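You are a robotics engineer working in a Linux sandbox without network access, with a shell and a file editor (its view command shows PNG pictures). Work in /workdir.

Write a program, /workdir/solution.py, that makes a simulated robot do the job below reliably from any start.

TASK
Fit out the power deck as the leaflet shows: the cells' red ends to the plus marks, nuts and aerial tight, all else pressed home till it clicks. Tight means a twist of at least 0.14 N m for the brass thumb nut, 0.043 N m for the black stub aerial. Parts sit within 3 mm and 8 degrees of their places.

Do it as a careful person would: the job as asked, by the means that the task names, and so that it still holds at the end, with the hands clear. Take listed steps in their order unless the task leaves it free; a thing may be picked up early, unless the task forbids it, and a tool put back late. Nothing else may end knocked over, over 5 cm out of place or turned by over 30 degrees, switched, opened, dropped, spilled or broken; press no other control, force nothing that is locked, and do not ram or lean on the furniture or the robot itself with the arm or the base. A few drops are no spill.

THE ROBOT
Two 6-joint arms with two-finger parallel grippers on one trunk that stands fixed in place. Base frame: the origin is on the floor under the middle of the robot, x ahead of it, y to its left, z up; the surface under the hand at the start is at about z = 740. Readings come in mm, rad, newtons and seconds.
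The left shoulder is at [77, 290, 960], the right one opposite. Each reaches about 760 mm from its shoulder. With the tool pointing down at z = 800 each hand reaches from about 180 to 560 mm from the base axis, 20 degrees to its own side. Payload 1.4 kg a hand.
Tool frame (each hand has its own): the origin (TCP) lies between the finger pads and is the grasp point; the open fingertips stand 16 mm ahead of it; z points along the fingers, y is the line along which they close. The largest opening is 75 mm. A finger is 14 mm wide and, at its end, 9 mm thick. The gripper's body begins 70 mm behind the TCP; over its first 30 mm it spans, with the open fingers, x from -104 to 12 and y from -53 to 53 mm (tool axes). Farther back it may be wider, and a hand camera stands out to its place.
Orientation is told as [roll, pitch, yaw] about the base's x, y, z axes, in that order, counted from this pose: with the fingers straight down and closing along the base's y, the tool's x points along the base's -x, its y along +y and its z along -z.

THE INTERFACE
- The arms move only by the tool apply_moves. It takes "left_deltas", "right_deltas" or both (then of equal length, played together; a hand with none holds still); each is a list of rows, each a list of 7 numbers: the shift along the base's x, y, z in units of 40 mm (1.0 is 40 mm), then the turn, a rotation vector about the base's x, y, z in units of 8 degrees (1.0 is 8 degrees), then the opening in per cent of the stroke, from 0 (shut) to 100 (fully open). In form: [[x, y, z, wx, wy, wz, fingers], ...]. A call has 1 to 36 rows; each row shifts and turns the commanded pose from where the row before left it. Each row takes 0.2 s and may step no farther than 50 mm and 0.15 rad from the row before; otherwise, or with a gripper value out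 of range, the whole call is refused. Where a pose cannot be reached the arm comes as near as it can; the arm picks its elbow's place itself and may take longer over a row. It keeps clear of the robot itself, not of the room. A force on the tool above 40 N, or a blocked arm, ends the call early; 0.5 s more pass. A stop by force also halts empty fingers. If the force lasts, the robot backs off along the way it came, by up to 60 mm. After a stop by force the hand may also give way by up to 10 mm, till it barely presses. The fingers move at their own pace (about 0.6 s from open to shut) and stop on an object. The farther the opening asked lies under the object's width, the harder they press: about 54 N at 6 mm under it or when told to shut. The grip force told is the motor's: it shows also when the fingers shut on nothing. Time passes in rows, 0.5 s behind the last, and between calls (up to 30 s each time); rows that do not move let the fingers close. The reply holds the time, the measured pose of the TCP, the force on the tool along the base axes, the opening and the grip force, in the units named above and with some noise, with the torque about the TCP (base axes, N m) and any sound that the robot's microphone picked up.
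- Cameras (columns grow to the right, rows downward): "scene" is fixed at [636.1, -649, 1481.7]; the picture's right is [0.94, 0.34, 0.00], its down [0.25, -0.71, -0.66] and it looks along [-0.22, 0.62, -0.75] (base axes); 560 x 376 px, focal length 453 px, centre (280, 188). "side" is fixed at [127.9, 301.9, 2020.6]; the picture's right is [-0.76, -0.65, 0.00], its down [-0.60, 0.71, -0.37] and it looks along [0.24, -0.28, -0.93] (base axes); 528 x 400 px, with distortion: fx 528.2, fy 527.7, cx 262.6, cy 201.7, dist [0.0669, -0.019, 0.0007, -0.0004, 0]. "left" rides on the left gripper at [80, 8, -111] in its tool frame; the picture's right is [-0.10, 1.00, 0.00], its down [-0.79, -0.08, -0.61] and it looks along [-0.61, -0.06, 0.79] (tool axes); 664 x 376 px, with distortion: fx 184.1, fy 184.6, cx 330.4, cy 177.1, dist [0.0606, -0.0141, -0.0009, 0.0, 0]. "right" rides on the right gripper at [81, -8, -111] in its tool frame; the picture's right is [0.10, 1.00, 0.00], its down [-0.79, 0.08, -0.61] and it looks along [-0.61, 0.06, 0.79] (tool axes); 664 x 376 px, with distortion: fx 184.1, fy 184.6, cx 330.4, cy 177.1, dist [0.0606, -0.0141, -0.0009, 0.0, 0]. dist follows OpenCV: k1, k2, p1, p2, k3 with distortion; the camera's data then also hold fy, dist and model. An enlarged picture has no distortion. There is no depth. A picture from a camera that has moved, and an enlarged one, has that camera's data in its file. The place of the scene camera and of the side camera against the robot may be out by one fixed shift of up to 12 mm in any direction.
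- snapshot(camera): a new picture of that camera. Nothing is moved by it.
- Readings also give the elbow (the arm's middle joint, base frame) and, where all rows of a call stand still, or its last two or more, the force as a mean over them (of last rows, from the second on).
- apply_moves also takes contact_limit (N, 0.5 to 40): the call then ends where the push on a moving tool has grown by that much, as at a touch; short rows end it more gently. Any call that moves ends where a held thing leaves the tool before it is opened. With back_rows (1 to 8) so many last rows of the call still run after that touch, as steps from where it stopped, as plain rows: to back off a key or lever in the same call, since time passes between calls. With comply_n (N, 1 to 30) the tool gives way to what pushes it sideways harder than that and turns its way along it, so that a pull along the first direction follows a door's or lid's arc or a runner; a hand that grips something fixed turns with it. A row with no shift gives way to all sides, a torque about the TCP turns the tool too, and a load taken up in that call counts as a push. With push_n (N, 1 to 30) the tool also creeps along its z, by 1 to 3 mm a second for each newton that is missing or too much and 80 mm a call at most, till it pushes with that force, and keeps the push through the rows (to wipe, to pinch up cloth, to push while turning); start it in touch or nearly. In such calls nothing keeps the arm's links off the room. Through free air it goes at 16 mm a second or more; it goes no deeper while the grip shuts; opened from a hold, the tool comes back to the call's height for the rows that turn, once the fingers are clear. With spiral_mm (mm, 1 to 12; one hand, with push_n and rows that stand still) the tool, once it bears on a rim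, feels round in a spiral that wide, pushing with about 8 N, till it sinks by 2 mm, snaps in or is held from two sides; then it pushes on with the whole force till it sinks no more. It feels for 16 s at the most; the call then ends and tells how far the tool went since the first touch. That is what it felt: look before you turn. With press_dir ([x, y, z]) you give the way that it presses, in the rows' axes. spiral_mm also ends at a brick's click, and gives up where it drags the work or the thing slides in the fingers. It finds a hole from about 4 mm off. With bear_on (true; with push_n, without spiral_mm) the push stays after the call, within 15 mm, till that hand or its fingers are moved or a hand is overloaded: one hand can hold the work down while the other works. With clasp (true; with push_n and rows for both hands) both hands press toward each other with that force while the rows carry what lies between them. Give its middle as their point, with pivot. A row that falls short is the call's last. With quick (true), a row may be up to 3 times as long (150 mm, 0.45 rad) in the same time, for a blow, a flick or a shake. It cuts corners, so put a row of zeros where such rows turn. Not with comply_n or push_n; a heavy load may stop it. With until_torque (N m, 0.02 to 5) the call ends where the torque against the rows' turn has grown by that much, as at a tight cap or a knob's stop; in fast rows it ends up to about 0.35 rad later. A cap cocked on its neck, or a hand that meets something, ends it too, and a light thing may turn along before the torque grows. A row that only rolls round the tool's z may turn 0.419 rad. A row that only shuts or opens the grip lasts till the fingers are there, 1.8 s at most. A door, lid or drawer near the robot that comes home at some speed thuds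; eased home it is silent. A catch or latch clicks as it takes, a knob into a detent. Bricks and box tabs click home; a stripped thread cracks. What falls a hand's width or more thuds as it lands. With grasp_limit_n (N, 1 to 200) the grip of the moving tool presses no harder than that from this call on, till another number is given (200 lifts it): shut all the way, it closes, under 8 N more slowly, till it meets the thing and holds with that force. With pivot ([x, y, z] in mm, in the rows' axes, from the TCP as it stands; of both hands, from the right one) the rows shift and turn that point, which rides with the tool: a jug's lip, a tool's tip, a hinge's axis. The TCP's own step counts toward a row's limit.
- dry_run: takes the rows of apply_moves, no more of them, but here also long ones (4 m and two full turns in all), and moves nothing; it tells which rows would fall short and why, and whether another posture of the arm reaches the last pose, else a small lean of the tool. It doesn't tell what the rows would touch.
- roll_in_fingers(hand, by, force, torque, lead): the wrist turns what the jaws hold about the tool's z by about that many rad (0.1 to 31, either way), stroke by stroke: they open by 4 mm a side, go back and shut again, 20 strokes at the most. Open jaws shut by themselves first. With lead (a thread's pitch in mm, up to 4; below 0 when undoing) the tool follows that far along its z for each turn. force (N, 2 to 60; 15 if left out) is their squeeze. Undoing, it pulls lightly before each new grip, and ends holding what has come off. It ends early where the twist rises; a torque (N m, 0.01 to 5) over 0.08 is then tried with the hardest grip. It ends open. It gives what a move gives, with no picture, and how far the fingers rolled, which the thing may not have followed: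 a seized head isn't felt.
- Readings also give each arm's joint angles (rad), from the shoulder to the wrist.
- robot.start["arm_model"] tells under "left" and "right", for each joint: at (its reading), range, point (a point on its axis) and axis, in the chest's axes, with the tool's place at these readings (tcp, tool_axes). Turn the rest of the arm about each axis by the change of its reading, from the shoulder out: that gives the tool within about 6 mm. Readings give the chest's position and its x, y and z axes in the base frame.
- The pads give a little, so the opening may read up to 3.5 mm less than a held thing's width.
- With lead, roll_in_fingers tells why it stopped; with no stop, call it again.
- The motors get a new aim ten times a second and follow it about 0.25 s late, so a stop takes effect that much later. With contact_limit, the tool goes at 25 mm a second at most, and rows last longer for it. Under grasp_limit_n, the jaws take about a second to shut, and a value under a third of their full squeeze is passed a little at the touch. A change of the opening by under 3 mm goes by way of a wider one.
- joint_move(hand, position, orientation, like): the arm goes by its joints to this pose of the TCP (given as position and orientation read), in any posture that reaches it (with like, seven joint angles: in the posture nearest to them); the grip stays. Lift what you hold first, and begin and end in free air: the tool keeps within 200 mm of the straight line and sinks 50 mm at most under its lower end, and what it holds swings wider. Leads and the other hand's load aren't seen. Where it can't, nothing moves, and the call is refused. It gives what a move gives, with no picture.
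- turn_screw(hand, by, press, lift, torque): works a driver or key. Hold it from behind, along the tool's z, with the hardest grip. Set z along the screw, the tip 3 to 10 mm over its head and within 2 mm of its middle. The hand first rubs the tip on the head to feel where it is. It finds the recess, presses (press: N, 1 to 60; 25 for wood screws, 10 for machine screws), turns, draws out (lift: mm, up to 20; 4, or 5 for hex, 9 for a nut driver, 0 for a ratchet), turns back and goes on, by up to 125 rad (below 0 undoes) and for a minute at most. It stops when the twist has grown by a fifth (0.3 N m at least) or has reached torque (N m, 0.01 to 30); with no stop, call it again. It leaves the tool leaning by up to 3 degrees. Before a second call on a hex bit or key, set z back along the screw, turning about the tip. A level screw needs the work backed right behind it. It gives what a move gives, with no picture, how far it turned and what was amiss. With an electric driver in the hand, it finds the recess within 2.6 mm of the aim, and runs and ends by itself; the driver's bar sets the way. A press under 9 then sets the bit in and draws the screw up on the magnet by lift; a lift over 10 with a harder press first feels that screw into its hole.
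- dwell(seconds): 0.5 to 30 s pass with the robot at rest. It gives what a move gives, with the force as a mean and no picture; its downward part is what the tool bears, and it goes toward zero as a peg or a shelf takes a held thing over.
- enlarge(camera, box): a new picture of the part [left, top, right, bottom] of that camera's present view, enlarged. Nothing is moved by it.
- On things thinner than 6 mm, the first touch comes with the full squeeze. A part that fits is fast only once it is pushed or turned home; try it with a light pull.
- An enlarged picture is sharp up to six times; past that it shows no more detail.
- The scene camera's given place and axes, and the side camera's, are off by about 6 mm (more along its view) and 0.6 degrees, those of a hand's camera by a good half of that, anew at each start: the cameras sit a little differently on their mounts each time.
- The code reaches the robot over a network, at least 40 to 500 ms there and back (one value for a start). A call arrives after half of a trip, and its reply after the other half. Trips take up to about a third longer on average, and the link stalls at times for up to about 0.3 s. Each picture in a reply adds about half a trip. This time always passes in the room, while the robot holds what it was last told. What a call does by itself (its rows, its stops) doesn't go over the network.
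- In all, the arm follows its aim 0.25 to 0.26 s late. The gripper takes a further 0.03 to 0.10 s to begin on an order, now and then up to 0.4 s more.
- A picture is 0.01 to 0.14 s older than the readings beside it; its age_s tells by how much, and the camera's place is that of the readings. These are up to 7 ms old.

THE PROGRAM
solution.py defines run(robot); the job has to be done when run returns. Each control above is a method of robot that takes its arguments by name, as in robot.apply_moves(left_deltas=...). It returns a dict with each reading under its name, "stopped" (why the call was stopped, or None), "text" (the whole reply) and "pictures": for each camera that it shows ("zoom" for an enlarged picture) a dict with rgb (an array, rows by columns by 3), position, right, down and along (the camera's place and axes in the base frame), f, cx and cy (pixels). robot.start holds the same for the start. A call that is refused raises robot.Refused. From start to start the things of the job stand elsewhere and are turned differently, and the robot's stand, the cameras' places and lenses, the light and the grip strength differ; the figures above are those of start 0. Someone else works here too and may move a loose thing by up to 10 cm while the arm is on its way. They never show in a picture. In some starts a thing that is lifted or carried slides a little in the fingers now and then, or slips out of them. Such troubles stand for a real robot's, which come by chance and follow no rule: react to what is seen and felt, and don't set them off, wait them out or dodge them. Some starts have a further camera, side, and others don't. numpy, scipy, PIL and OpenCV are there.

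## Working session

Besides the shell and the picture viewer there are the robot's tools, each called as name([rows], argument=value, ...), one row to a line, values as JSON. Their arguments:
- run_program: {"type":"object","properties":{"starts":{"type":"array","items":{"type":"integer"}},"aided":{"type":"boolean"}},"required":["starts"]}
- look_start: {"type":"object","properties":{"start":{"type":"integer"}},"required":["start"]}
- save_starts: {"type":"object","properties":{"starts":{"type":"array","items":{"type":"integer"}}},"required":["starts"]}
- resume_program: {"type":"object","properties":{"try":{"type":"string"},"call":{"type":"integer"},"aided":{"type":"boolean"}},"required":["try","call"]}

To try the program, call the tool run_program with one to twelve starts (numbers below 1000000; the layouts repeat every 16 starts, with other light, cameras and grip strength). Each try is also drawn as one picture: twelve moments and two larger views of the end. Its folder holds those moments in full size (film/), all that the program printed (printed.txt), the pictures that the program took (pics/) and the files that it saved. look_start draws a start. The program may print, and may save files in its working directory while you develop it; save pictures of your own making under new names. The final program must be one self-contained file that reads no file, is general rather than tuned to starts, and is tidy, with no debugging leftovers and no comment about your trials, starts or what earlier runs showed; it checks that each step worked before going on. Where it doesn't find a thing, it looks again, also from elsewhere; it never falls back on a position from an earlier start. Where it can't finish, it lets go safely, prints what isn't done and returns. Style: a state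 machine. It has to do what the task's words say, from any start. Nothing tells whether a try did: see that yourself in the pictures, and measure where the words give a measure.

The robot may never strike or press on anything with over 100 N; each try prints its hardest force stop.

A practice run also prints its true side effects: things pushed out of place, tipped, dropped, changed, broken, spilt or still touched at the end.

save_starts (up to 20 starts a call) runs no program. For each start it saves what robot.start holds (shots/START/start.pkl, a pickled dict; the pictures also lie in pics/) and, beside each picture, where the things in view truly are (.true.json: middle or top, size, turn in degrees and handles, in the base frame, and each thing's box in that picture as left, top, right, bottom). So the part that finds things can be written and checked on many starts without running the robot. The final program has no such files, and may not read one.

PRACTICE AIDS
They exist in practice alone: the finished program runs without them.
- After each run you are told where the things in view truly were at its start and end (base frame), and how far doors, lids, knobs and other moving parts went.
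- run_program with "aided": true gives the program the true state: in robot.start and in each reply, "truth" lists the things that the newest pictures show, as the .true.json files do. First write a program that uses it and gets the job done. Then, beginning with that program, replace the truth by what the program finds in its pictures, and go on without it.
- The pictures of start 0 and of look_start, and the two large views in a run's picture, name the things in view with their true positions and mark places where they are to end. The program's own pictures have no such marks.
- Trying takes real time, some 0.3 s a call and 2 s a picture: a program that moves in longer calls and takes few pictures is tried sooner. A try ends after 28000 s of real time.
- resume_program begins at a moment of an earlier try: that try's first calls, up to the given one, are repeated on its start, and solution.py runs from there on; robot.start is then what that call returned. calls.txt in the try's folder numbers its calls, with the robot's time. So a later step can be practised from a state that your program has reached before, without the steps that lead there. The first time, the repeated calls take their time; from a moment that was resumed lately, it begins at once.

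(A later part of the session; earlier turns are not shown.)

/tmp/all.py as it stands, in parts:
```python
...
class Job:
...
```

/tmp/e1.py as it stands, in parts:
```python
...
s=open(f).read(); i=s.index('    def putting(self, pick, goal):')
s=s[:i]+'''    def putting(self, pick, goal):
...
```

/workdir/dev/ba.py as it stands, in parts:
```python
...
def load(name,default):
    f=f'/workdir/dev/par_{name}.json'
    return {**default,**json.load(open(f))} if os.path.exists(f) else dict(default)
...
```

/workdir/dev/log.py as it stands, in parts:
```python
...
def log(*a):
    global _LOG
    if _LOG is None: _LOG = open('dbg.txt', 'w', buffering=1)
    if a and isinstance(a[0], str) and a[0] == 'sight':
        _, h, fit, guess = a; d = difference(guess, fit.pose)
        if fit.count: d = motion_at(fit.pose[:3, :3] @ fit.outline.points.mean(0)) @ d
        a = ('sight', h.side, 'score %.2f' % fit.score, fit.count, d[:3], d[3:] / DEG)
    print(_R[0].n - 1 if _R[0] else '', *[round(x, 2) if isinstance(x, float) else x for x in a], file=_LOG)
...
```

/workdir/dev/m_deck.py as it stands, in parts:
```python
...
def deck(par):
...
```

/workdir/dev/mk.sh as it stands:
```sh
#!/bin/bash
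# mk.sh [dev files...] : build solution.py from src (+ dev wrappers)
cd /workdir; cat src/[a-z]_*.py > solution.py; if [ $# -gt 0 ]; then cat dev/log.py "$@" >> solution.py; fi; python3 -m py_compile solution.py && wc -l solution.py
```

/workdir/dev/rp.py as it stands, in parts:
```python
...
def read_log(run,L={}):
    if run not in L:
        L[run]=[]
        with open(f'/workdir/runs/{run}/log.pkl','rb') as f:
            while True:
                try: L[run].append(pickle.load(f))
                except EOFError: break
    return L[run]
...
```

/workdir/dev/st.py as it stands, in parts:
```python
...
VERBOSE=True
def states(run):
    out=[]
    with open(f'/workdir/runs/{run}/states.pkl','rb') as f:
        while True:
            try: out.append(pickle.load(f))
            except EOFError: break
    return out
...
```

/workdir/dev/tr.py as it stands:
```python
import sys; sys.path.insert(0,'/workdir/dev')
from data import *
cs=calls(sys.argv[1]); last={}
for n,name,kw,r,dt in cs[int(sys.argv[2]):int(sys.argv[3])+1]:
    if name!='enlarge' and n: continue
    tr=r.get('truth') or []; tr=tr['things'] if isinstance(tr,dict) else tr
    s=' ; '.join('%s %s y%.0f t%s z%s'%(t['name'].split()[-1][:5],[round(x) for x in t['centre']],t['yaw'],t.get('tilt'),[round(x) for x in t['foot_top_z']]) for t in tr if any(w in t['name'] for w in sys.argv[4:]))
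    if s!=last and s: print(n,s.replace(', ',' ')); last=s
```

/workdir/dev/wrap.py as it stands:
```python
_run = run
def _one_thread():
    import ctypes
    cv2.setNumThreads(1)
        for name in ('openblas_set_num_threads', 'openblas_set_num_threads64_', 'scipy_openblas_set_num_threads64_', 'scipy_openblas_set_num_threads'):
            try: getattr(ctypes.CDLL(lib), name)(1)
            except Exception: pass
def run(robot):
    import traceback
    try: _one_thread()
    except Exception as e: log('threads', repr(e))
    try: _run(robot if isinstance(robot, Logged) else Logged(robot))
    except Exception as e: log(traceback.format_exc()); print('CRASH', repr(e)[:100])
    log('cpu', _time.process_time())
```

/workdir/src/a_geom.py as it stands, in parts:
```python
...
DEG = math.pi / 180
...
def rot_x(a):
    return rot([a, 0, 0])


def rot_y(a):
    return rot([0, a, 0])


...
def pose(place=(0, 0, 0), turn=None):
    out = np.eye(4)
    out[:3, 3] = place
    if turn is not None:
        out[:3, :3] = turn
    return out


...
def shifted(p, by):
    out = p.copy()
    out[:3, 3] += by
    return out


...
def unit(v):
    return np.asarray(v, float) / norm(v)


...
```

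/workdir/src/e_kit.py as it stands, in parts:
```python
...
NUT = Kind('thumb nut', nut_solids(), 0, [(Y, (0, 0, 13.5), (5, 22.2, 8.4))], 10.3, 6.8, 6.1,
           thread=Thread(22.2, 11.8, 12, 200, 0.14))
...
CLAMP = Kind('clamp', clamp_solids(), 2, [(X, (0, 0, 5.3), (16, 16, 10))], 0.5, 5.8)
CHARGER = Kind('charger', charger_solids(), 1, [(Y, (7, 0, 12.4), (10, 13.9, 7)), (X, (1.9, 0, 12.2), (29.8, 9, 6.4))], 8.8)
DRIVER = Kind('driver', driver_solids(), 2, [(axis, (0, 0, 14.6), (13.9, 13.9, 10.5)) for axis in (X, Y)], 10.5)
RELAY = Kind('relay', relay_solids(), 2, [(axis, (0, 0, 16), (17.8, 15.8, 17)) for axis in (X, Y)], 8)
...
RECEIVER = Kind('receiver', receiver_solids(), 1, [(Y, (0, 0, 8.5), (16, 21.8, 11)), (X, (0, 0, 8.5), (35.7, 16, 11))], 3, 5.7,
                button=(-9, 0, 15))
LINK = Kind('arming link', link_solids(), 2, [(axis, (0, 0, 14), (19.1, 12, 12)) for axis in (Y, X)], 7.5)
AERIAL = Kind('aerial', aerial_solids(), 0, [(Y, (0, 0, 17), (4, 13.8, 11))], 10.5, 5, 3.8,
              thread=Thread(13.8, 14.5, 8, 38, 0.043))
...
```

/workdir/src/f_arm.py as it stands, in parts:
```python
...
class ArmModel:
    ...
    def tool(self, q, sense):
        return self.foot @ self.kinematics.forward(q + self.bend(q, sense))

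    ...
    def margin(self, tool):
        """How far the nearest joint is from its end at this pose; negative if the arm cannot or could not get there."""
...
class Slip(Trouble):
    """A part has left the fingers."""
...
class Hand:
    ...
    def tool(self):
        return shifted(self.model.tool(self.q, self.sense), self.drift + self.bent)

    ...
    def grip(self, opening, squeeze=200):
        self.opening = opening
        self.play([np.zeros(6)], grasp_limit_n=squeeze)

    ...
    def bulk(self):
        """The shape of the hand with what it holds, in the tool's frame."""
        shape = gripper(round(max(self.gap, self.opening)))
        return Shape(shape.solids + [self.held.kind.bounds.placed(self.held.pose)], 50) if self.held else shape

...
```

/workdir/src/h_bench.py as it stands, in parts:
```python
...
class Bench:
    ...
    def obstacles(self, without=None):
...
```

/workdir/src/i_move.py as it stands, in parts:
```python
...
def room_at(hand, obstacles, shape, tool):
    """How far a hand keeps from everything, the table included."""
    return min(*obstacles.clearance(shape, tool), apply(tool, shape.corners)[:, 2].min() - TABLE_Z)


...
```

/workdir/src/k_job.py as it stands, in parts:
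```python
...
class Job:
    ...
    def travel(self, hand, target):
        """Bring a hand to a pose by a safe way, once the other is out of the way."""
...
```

```bash
cat /tmp/bash_jobs.1000/f430608a2dd2/stdout /tmp/bash_jobs.1000/f430608a2dd2/stderr; cat /tmp/o_old.txt; cd /workdir; cat > /tmp/sl.py <<'EOF'
exec(open('/workdir/dev/rp.py').read().split("if __name__")[0]); VERBOSE=False
for f in sorted(glob.glob('/workdir/runs/02[0-3]*/dbg.txt')):
    run=f.split('/')[-2]; lines=open(f).read().split('\n')
    for i,l in enumerate(lines):
        if 'TROUBLE Slip' in l:
            c=int(l.split()[0]); L=read_log(run); r=L[c][3]; h=[k for k in L[c][2] if 'deltas' in k][0][:-7]; st=[s for s in states(run) if s[0]<c][-1]
            rows=len(L[c][2][h+'_deltas']); print(run,c,st[1],st[2],'z %.0f'%r[h+'_position'][2],'from %.0f'%L[c-1][3].get(h+'_position',[0,0,0])[2],'rows',rows,str(r['stopped'])[:50],r.get('heard',''))
    read_log.__defaults__[0].clear()
EOF
python3 /tmp/sl.py
```

```text
220 294 mean 0.779 <=.55: {'clamp': 4, 'driver': 29, 'board': 1, 'cell': 1, 'blue fuse': 3} wrong way {} false [('relay', 0.58, '023_start128', 612), ('thumb nut', 0.59, '023_start130', 207), ('relay', 0.74, '023_start130', 300), ('relay', 0.58, '023_start130', 336), ('relay', 0.7, '023_start130', 368), ('relay', 0.56, '023_start130', 390), ('relay', 0.59, '023_start130', 399), ('relay', 0.62, '023_start130', 405), ('relay', 0.63, '023_start130', 473), ('relay', 0.65, '023_start130', 533), ('relay', 0.67, '023_start130', 545), ('relay', 0.61, '023_start130', 551), ('thumb nut', 0.59, '023_start130', 551), ('relay', 0.63, '023_start130', 584), ('relay', 0.63, '023_start130', 602), ('relay', 0.63, '023_start130', 636), ('relay', 0.56, '023_start133', 651), ('clamp', 1.0, '023_start138',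 245), ('aerial', 0.89, '023_start138', 245), ('driver', 0.88, '023_start138', 245), ('cell', 0.87, '023_start138', 245), ('arming link', 0.82, '023_start138', 245), ('thumb nut', 0.81, '023_start138', 245), ('clamp', 1.0, '023_start138', 253), ('aerial', 0.91, '023_start138', 253), ('arming link', 0.85, '023_start138', 253), ('thumb nut', 0.83, '023_start138', 253), ('cell', 0.83, '023_start138', 253), ('driver', 0.83, '023_start138', 253), ('clamp', 0.99, '023_start138', 260), ('aerial', 0.81, '023_start138', 260), ('red fuse', 0.92, '023_start138', 267), ('charger', 0.91, '023_start138', 267), ('relay', 0.86, '023_start138', 281), ('blue fuse', 0.77, '023_start138', 281), ('cell', 0.91, '023_start138', 288), ('aerial', 0.84, '023_start138', 313), ('driver', 0.84, '023_start138', 313), ('thumb nut', 0.8, '023_start138', 313), ('cell', 0.77, '023_start138', 313), ('clamp', 0.65, '023_start138', 313), ('arming link', 0.89, '023_start138', 319), ('relay', 0.93, '023_start138', 325), ('blue fuse', 0.88, '023_start138', 325), ('thumb nut', 0.92, '023_start138', 333), ('blue fuse', 0.97, '023_start138', 357), ('relay', 0.91, '023_start138', 357), ('cell', 0.82, '023_start138', 357), ('red fuse', 0.88, '023_start138', 365), ('charger', 0.79, '023_start138', 365), ('thumb nut', 0.77, '023_start138', 365), ('cell', 0.99, '023_start138', 381), ('thumb nut', 0.81, '023_start138', 381), ('blue fuse', 0.8, '023_start138', 381), ('driver', 0.77, '023_start138', 381), ('driver', 0.72, '023_start138', 381), ('aerial', 0.71, '023_start138', 381), ('charger', 0.81, '023_start138', 481), ('red fuse', 0.74, '023_start138', 481), ('blue fuse', 0.97, '023_start138', 575), ('relay', 0.91, '023_start138', 575), ('aerial', 0.89, '023_start138', 575), ('thumb nut', 0.83, '023_start138', 575), ('relay',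 0.9, '023_start138', 712), ('thumb nut', 0.84, '023_start138', 712), ('relay', 0.59, '023_start140', 564)] cpu 733
{'board': 0.67, 'thumb nut': 0.86, 'cell': 0.88, 'red fuse': 0.92, 'receiver': 0.89, 'arming link': 0.82, 'charger': 0.85, 'aerial': 0.9, 'driver': 0.5, 'clamp': 0.79, 'relay': 0.96, 'blue fuse': 0.77}

real	12m24.624s
user	12m12.396s
sys	0m2.053s
023_start128 352 carry cell z 813 from 782 rows 14 stopped in row 8 (left hand): the held thing left  
023_start128 400 carry cell z 835 from 784 rows 32 stopped in row 12 (left hand): the held thing left 
023_start128 418 carry cell z 841 from 788 rows 32 stopped in row 20 (left hand): the held thing left thud, thud
023_start128 1129 carry aerial z 788 from 791 rows 10 None 
023_start130 826 pick cell z 794 from 779 rows 3 stopped in row 3 (left hand): the held thing left  
023_start133 479 pick driver z 792 from 770 rows 3 None 
023_start135 838 carry blue fuse z 874 from 786 rows 31 stopped in row 14 (right hand): the held thing lef thud
023_start138 103 carry thumb nut z 829 from 793 rows 15 stopped in row 13 (left hand): the held thing left 
023_start140 496 pick driver z 794 from 770 rows 3 None 
```

```bash
cd /workdir; cat > dev/var.py <<'EOF'
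DROPS=[]; RNG=None
def variant(n):
    global LIMIT, TRIES, RNG
    LIMIT=4300; TRIES=9; RNG=np.random.default_rng(n)
    plan={0:[NUT,RELAY],1:[DRIVER,AERIAL],2:[CHARGER,LINK],3:[CLAMP,RECEIVER],4:[DRIVER,NUT],5:[RELAY,RED_FUSE],6:[],7:[]}
    DROPS[:]=plan[(n//16)%8]
_carry=Job.carry
def carry(self):
    hand=self.move.hand
    if self.part.kind in DROPS:
        DROPS.remove(self.part.kind)
        for _ in range(200):
            to=unit((self.bench.deck[:3,3]-hand.tool[:3,3])*[1,1,0])*RNG.uniform(0,60)
            target=shifted(hand.tool,to+[0,0,RNG.uniform(15,60)])@pose(turn=rot_y(RNG.choice([-1,1])*RNG.uniform(30,65)*DEG)@rot_x(RNG.uniform(-25,25)*DEG))
            if hand.model.margin(target)>.1 and room_at(hand,self.bench.obstacles(),hand.bulk(),target)>15:
                self.travel(hand,target); log('DROP',self.part.kind.name,(hand.tool@hand.held.pose)[2])
                hand.held=None; hand.grip(hand.gap+14); raise Slip('dropped on purpose')
    return _carry(self)
Job.carry=carry
import collections as _c
CPU=_c.Counter()
def _timed(owner,name):
    f=getattr(owner,name) if owner else globals()[name]
    def g(*a,**k):
        t=_time.process_time()
        try: return f(*a,**k)
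        finally: CPU[name]+=_time.process_time()-t
    g.__name__=name
    if owner: setattr(owner,name,g)
    else: globals()[name]=g
for _o,_n in ((View,'find'),(Hand,'sight'),(Planner,'fetching'),(None,'route'),(None,'viewpoint'),(Job,'measure_held'),(Job,'approach'),(Job,'inspect'),(Job,'calibrate'),(Job,'find_deck'),(Job,'replan'),(None,'_dump'),(Bench,'set_fitted'),(Bench,'rest'),(View,'__init__'),(ArmModel,'learn')): _timed(_o,_n)
EOF
sed -i "s/    log('cpu', _time.process_time())/    log('cpu', _time.process_time(), {k: round(v) for k, v in globals().get('CPU', {}).items()})/" dev/wrap.py; sleep 120; cat /tmp/o_old.txt | cut -c1-400; ps aux | grep python | head -5; nproc; uptime
```

```text
agent     5221  0.0  0.0   4320  2644 ?        S    22:19   0:00 grep python
2
 22:19:34 up  5:47,  0 users,  load average: 1.06, 1.51, 1.36
```

```bash
cd /workdir; python3 - <<'EOF'
import pickle,collections
R=pickle.load(open('/tmp/o_new.pkl','rb'))
D=collections.defaultdict(list)
for run,call,hit,false in R:
    for h in hit:
        if h[0] in('driver','clamp','board','blue fuse'): D[h[0],run[-3:]].append((call,float(h[1])))
for k,v in sorted(D.items()):
    if min(q for c,q in v)<.6: print(k,v)
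EOF
sleep 60; cat /tmp/o_old.txt | cut -c1-300
```

```text
('blue fuse', '135') [(321, 0.64), (515, 0.31), (735, 0.0), (775, 0.33)]
('board', '128') [(88, 0.58)]
('board', '132') [(68, 0.0)]
('clamp', '128') [(474, 0.0), (628, 0.32), (674, 0.44), (712, 0.43)]
('driver', '130') [(207, 0.53), (213, 0.52), (213, 0.54), (287, 0.0), (287, 0.0), (294, 0.0), (300, 0.0), (306, 0.0), (330, 0.0), (336, 0.0), (368, 0.0), (374, 0.81), (390, 0.65), (390, 0.0), (399, 0.0), (405, 0.0), (411, 0.79), (425, 0.0), (473, 0.0), (485, 0.8), (533, 0.0), (539, 0.78), (545, 0.0), (551, 0.0), (557, 0.0), (574, 0.0), (584, 0.0), (596, 0.0), (602, 0.0), (608, 0.87), (630, 0.0), (636, 0.0), (723, 0.0), (753, 0.0)]
('driver', '142') [(223, 0.86), (392, 0.0), (511, 0.78), (560, 0.87), (630, 1.0), (684, 1.0)]
220 294 mean 0.771 <=.55: {'clamp': 4, 'driver': 28, 'charger': 1, 'board': 1, 'cell': 1, 'blue fuse': 3} wrong way {'relay': 2} false [('relay', 0.58, '023_start128', 612), ('thumb nut', 0.59, '023_start130', 207), ('relay', 0.65, '023_start130', 300), ('relay', 0.58, '023_start130', 336), ('relay'
{'board': 0.67, 'thumb nut': 0.86, 'cell': 0.88, 'red fuse': 0.92, 'receiver': 0.89, 'arming link': 0.82, 'charger': 0.81, 'aerial': 0.9, 'driver': 0.48, 'clamp': 0.79, 'relay': 0.94, 'blue fuse': 0.77}
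```

```bash
cd /workdir; export OPENBLAS_NUM_THREADS=1; python3 dev/rp.py 023_start130:300 023_start142:392 2>&1 | grep -v "q 0.0\|q 0.1" | cut -c1-140; python3 dev/tr.py 023_start130 300 300 driver relay | cut -c1-250
```

```text
   aerial [122. 212.  20.] score 0.93 agree 0.90 like 0.90 q 0.90 304 support 156
   cell [162. 107.   0.] score 0.94 agree 0.91 like 0.91 q 0.91 352 support 179
   relay [123. 207.   2.] score 0.50 agree 0.35 like 0.30 q 0.30 157 support 15
   thumb nut [52. 71. -2.] score 0.70 agree 0.47 like 0.47 q 0.47 165 support 40
   stand [ -7. 163.  -7.] score 0.73 agree 0.60 like 0.48 q 0.28 534 support 121
   relay [  5. -47.   5.] score 0.39 agree 0.24 like 0.20 q 0.20 167 support -1
   relay [-93.  42.   2.] score 0.73 agree 0.62 like 0.54 q 0.54 84 support 26
   clamp [ 16. 202.  -2.] score 0.85 agree 0.79 like 0.79 q 0.74 437 support 159
   relay [ 55. 257.   2.] score 0.84 agree 0.62 like 0.38 q 0.38 210 support 75
   red fuse [-246.  210.   -8.] score 0.94 agree 0.90 like 0.23 q 0.23 200 support 83
   driver [ 52. 261.   0.] score 0.61 agree 0.38 like 0.38 q 0.38 423 support 48
   stand [ 43. 110.   0.] score 0.68 agree 0.54 like 0.26 q 0.26 600 support 105
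   aerial [ 56. 257.  23.] score 0.63 agree 0.28 like 0.25 q 0.23 300 support 65
300 drive [264 -29 750] y-113 t0 z[740 760] ; drive [488 81 750] y-32 t0 z[740 760] ; relay [283 34 752] y180 t0 z[740 765]
```

View /workdir/pics/m.png

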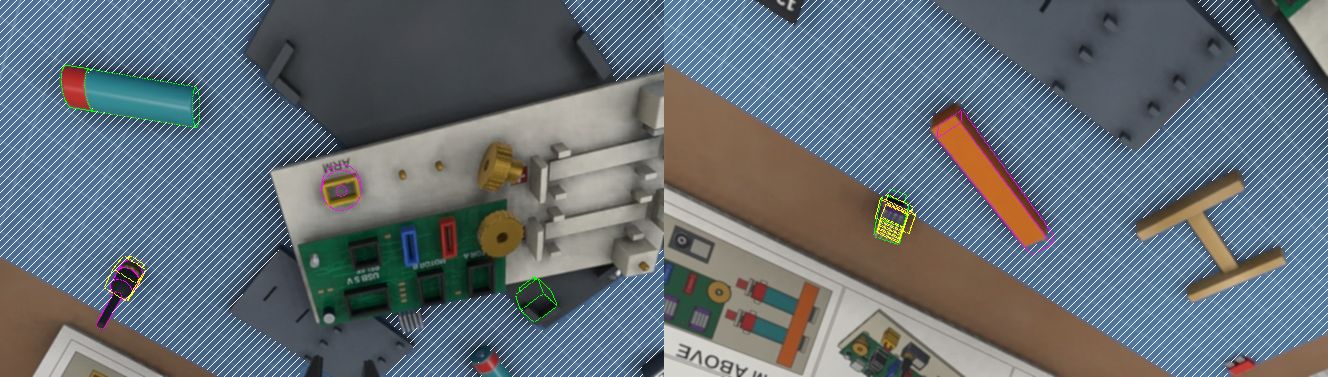

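```bash
cd /workdir; dev/mk.sh dev/x_run.py dev/t3.py dev/var.py dev/wrap.py; python3 -m pyflakes solution.py 2>/dev/null | head; export OPENBLAS_NUM_THREADS=1; python3 -c "import solution"; ONLY=receiver,link,aerial timeout 100 python3 dev/fake.py 12 | cut -c1-300
```

```text
3024 solution.py
12 rece L0(1.1) link L30(1.9) aeri L0(0.5) s30 calls 122 rows 593 t 265 None 0 5s
```

```bash
cd /workdir && ls -la solution.py src/ && wc -l solution.py && cat dev/var.py dev/t3.py dev/wrap.py && cat dev/mk.sh
```

```text
-rw-r--r-- 1 agent agent 161456 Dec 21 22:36 solution.py

src/:
total 180
drwxr-xr-x  2 agent agent  4096 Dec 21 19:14 .
drwxr-xr-x 10 agent agent  4096 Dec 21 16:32 ..
-rw-r--r--  1 agent agent  3359 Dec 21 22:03 a_geom.py
-rw-r--r--  1 agent agent  3792 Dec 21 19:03 b_kin.py
-rw-r--r--  1 agent agent  8766 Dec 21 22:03 c_shapes.py
-rw-r--r--  1 agent agent 18744 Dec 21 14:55 d_vision.py
-rw-r--r--  1 agent agent 13992 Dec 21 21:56 e_kit.py
-rw-r--r--  1 agent agent 17319 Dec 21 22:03 f_arm.py
-rw-r--r--  1 agent agent 11281 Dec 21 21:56 g_find.py
-rw-r--r--  1 agent agent  8905 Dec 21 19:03 h_bench.py
-rw-r--r--  1 agent agent  5745 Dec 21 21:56 i_move.py
-rw-r--r--  1 agent agent 19821 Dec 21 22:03 j_plan.py
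-rw-r--r--  1 agent agent 41103 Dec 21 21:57 k_job.py
3024 solution.py
DROPS=[]; RNG=None
def variant(n):
    global LIMIT, TRIES, RNG
    LIMIT=4300; TRIES=9; RNG=np.random.default_rng(n)
    plan={0:[NUT,RELAY],1:[DRIVER,AERIAL],2:[CHARGER,LINK],3:[CLAMP,RECEIVER],4:[DRIVER,NUT],5:[RELAY,RED_FUSE],6:[],7:[]}
    DROPS[:]=plan[(n//16)%8]
_carry=Job.carry
def carry(self):
    hand=self.move.hand
    if self.part.kind in DROPS:
        DROPS.remove(self.part.kind)
        for _ in range(200):
            to=unit((self.bench.deck[:3,3]-hand.tool[:3,3])*[1,1,0])*RNG.uniform(0,60)
            target=shifted(hand.tool,to+[0,0,RNG.uniform(15,60)])@pose(turn=rot_y(RNG.choice([-1,1])*RNG.uniform(30,65)*DEG)@rot_x(RNG.uniform(-25,25)*DEG))
            if hand.model.margin(target)>.1 and room_at(hand,self.bench.obstacles(),hand.bulk(),target)>15:
                self.travel(hand,target); log('DROP',self.part.kind.name,(hand.tool@hand.held.pose)[2])
                hand.held=None; hand.grip(hand.gap+14); raise Slip('dropped on purpose')
    return _carry(self)
Job.carry=carry
import collections as _c
CPU=_c.Counter()
def _timed(owner,name):
    f=getattr(owner,name) if owner else globals()[name]
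    def g(*a,**k):
        t=_time.process_time()
        try: return f(*a,**k)
        finally: CPU[name]+=_time.process_time()-t
    g.__name__=name
    if owner: setattr(owner,name,g)
    else: globals()[name]=g
for _o,_n in ((View,'find'),(Hand,'sight'),(Planner,'fetching'),(None,'route'),(None,'viewpoint'),(Job,'measure_held'),(Job,'approach'),(Job,'inspect'),(Job,'calibrate'),(Job,'find_deck'),(Job,'replan'),(None,'_dump'),(Bench,'set_fitted'),(Bench,'rest'),(View,'__init__'),(ArmModel,'learn')): _timed(_o,_n)
# experiment: subsets and variants by start number, skip a part on failure, time limit
import re as _re
def setup(self, robot):
    global START, T0, ONLY, SKIPPED, LIMIT, TRIES
    START=int(_re.findall(r'start(\d+)',_os.getcwd())[-1]) if 'start' in _os.getcwd() else int(_re.findall(r'(\d+)',_os.getcwd())[-1])
    T0=_time.time(); SKIPPED=[]; ONLY=KINDS; LIMIT=3300; TRIES=6
    variant(START); log('variant',START,_os.getcwd(),[k.name for k in ONLY],PIVOT_GRIP,AERIAL.thread.starting_grip)
Job.setup=setup
Job.empty_seats=property(lambda j:[s for s in SEATS if (not j.bench or s not in j.bench.fitted) and s.kind in ONLY and s not in SKIPPED and _time.time()-T0<LIMIT])
def give_up(self,why):
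    log('GIVE UP',why); print('skip:',why)
    if self.part is None or len(SKIPPED)>4: return None
    for h in self.hands:
        if h.held: h.held=None; h.grip(h.gap+8); h.shift([0,0,30])
    SKIPPED.append(self.part.seats[0]); self.part=self.move=None; self.troubles=0
    return self.choose
Job.give_up=give_up
def _limited(f,test):
    def g(self):
        if test(self.part) or _time.time()-T0>LIMIT+200: return self.give_up('many tries')
        return f(self)
    g.__name__=f.__name__; return g
Job.plan=_limited(Job.plan,lambda p:p.tries>TRIES); Job.replan=_limited(Job.replan,lambda p:p.tries>TRIES+1); Job.search=_limited(Job.search,lambda p:p.searches>2)
_calibrate=Job.calibrate
def calibrate(self):
    state=_calibrate(self)
    if self.sought: self.sought={k:n for k,n in self.sought.items() if k in ONLY}
    return state
Job.calibrate=calibrate
_run = run
def _one_thread():
    import ctypes
    cv2.setNumThreads(1)
        for name in ('openblas_set_num_threads', 'openblas_set_num_threads64_', 'scipy_openblas_set_num_threads64_', 'scipy_openblas_set_num_threads'):
            try: getattr(ctypes.CDLL(lib), name)(1)
            except Exception: pass
def run(robot):
    import traceback
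    try: _one_thread()
    except Exception as e: log('threads', repr(e))
    try: _run(robot if isinstance(robot, Logged) else Logged(robot))
    except Exception as e: log(traceback.format_exc()); print('CRASH', repr(e)[:100])
    log('cpu', _time.process_time(), {k: round(v) for k, v in globals().get('CPU', {}).items()})
#!/bin/bash
# mk.sh [dev files...] : build solution.py from src (+ dev wrappers)
cd /workdir; cat src/[a-z]_*.py > solution.py; if [ $# -gt 0 ]; then cat dev/log.py "$@" >> solution.py; fi; python3 -m py_compile solution.py && wc -l solution.py
```

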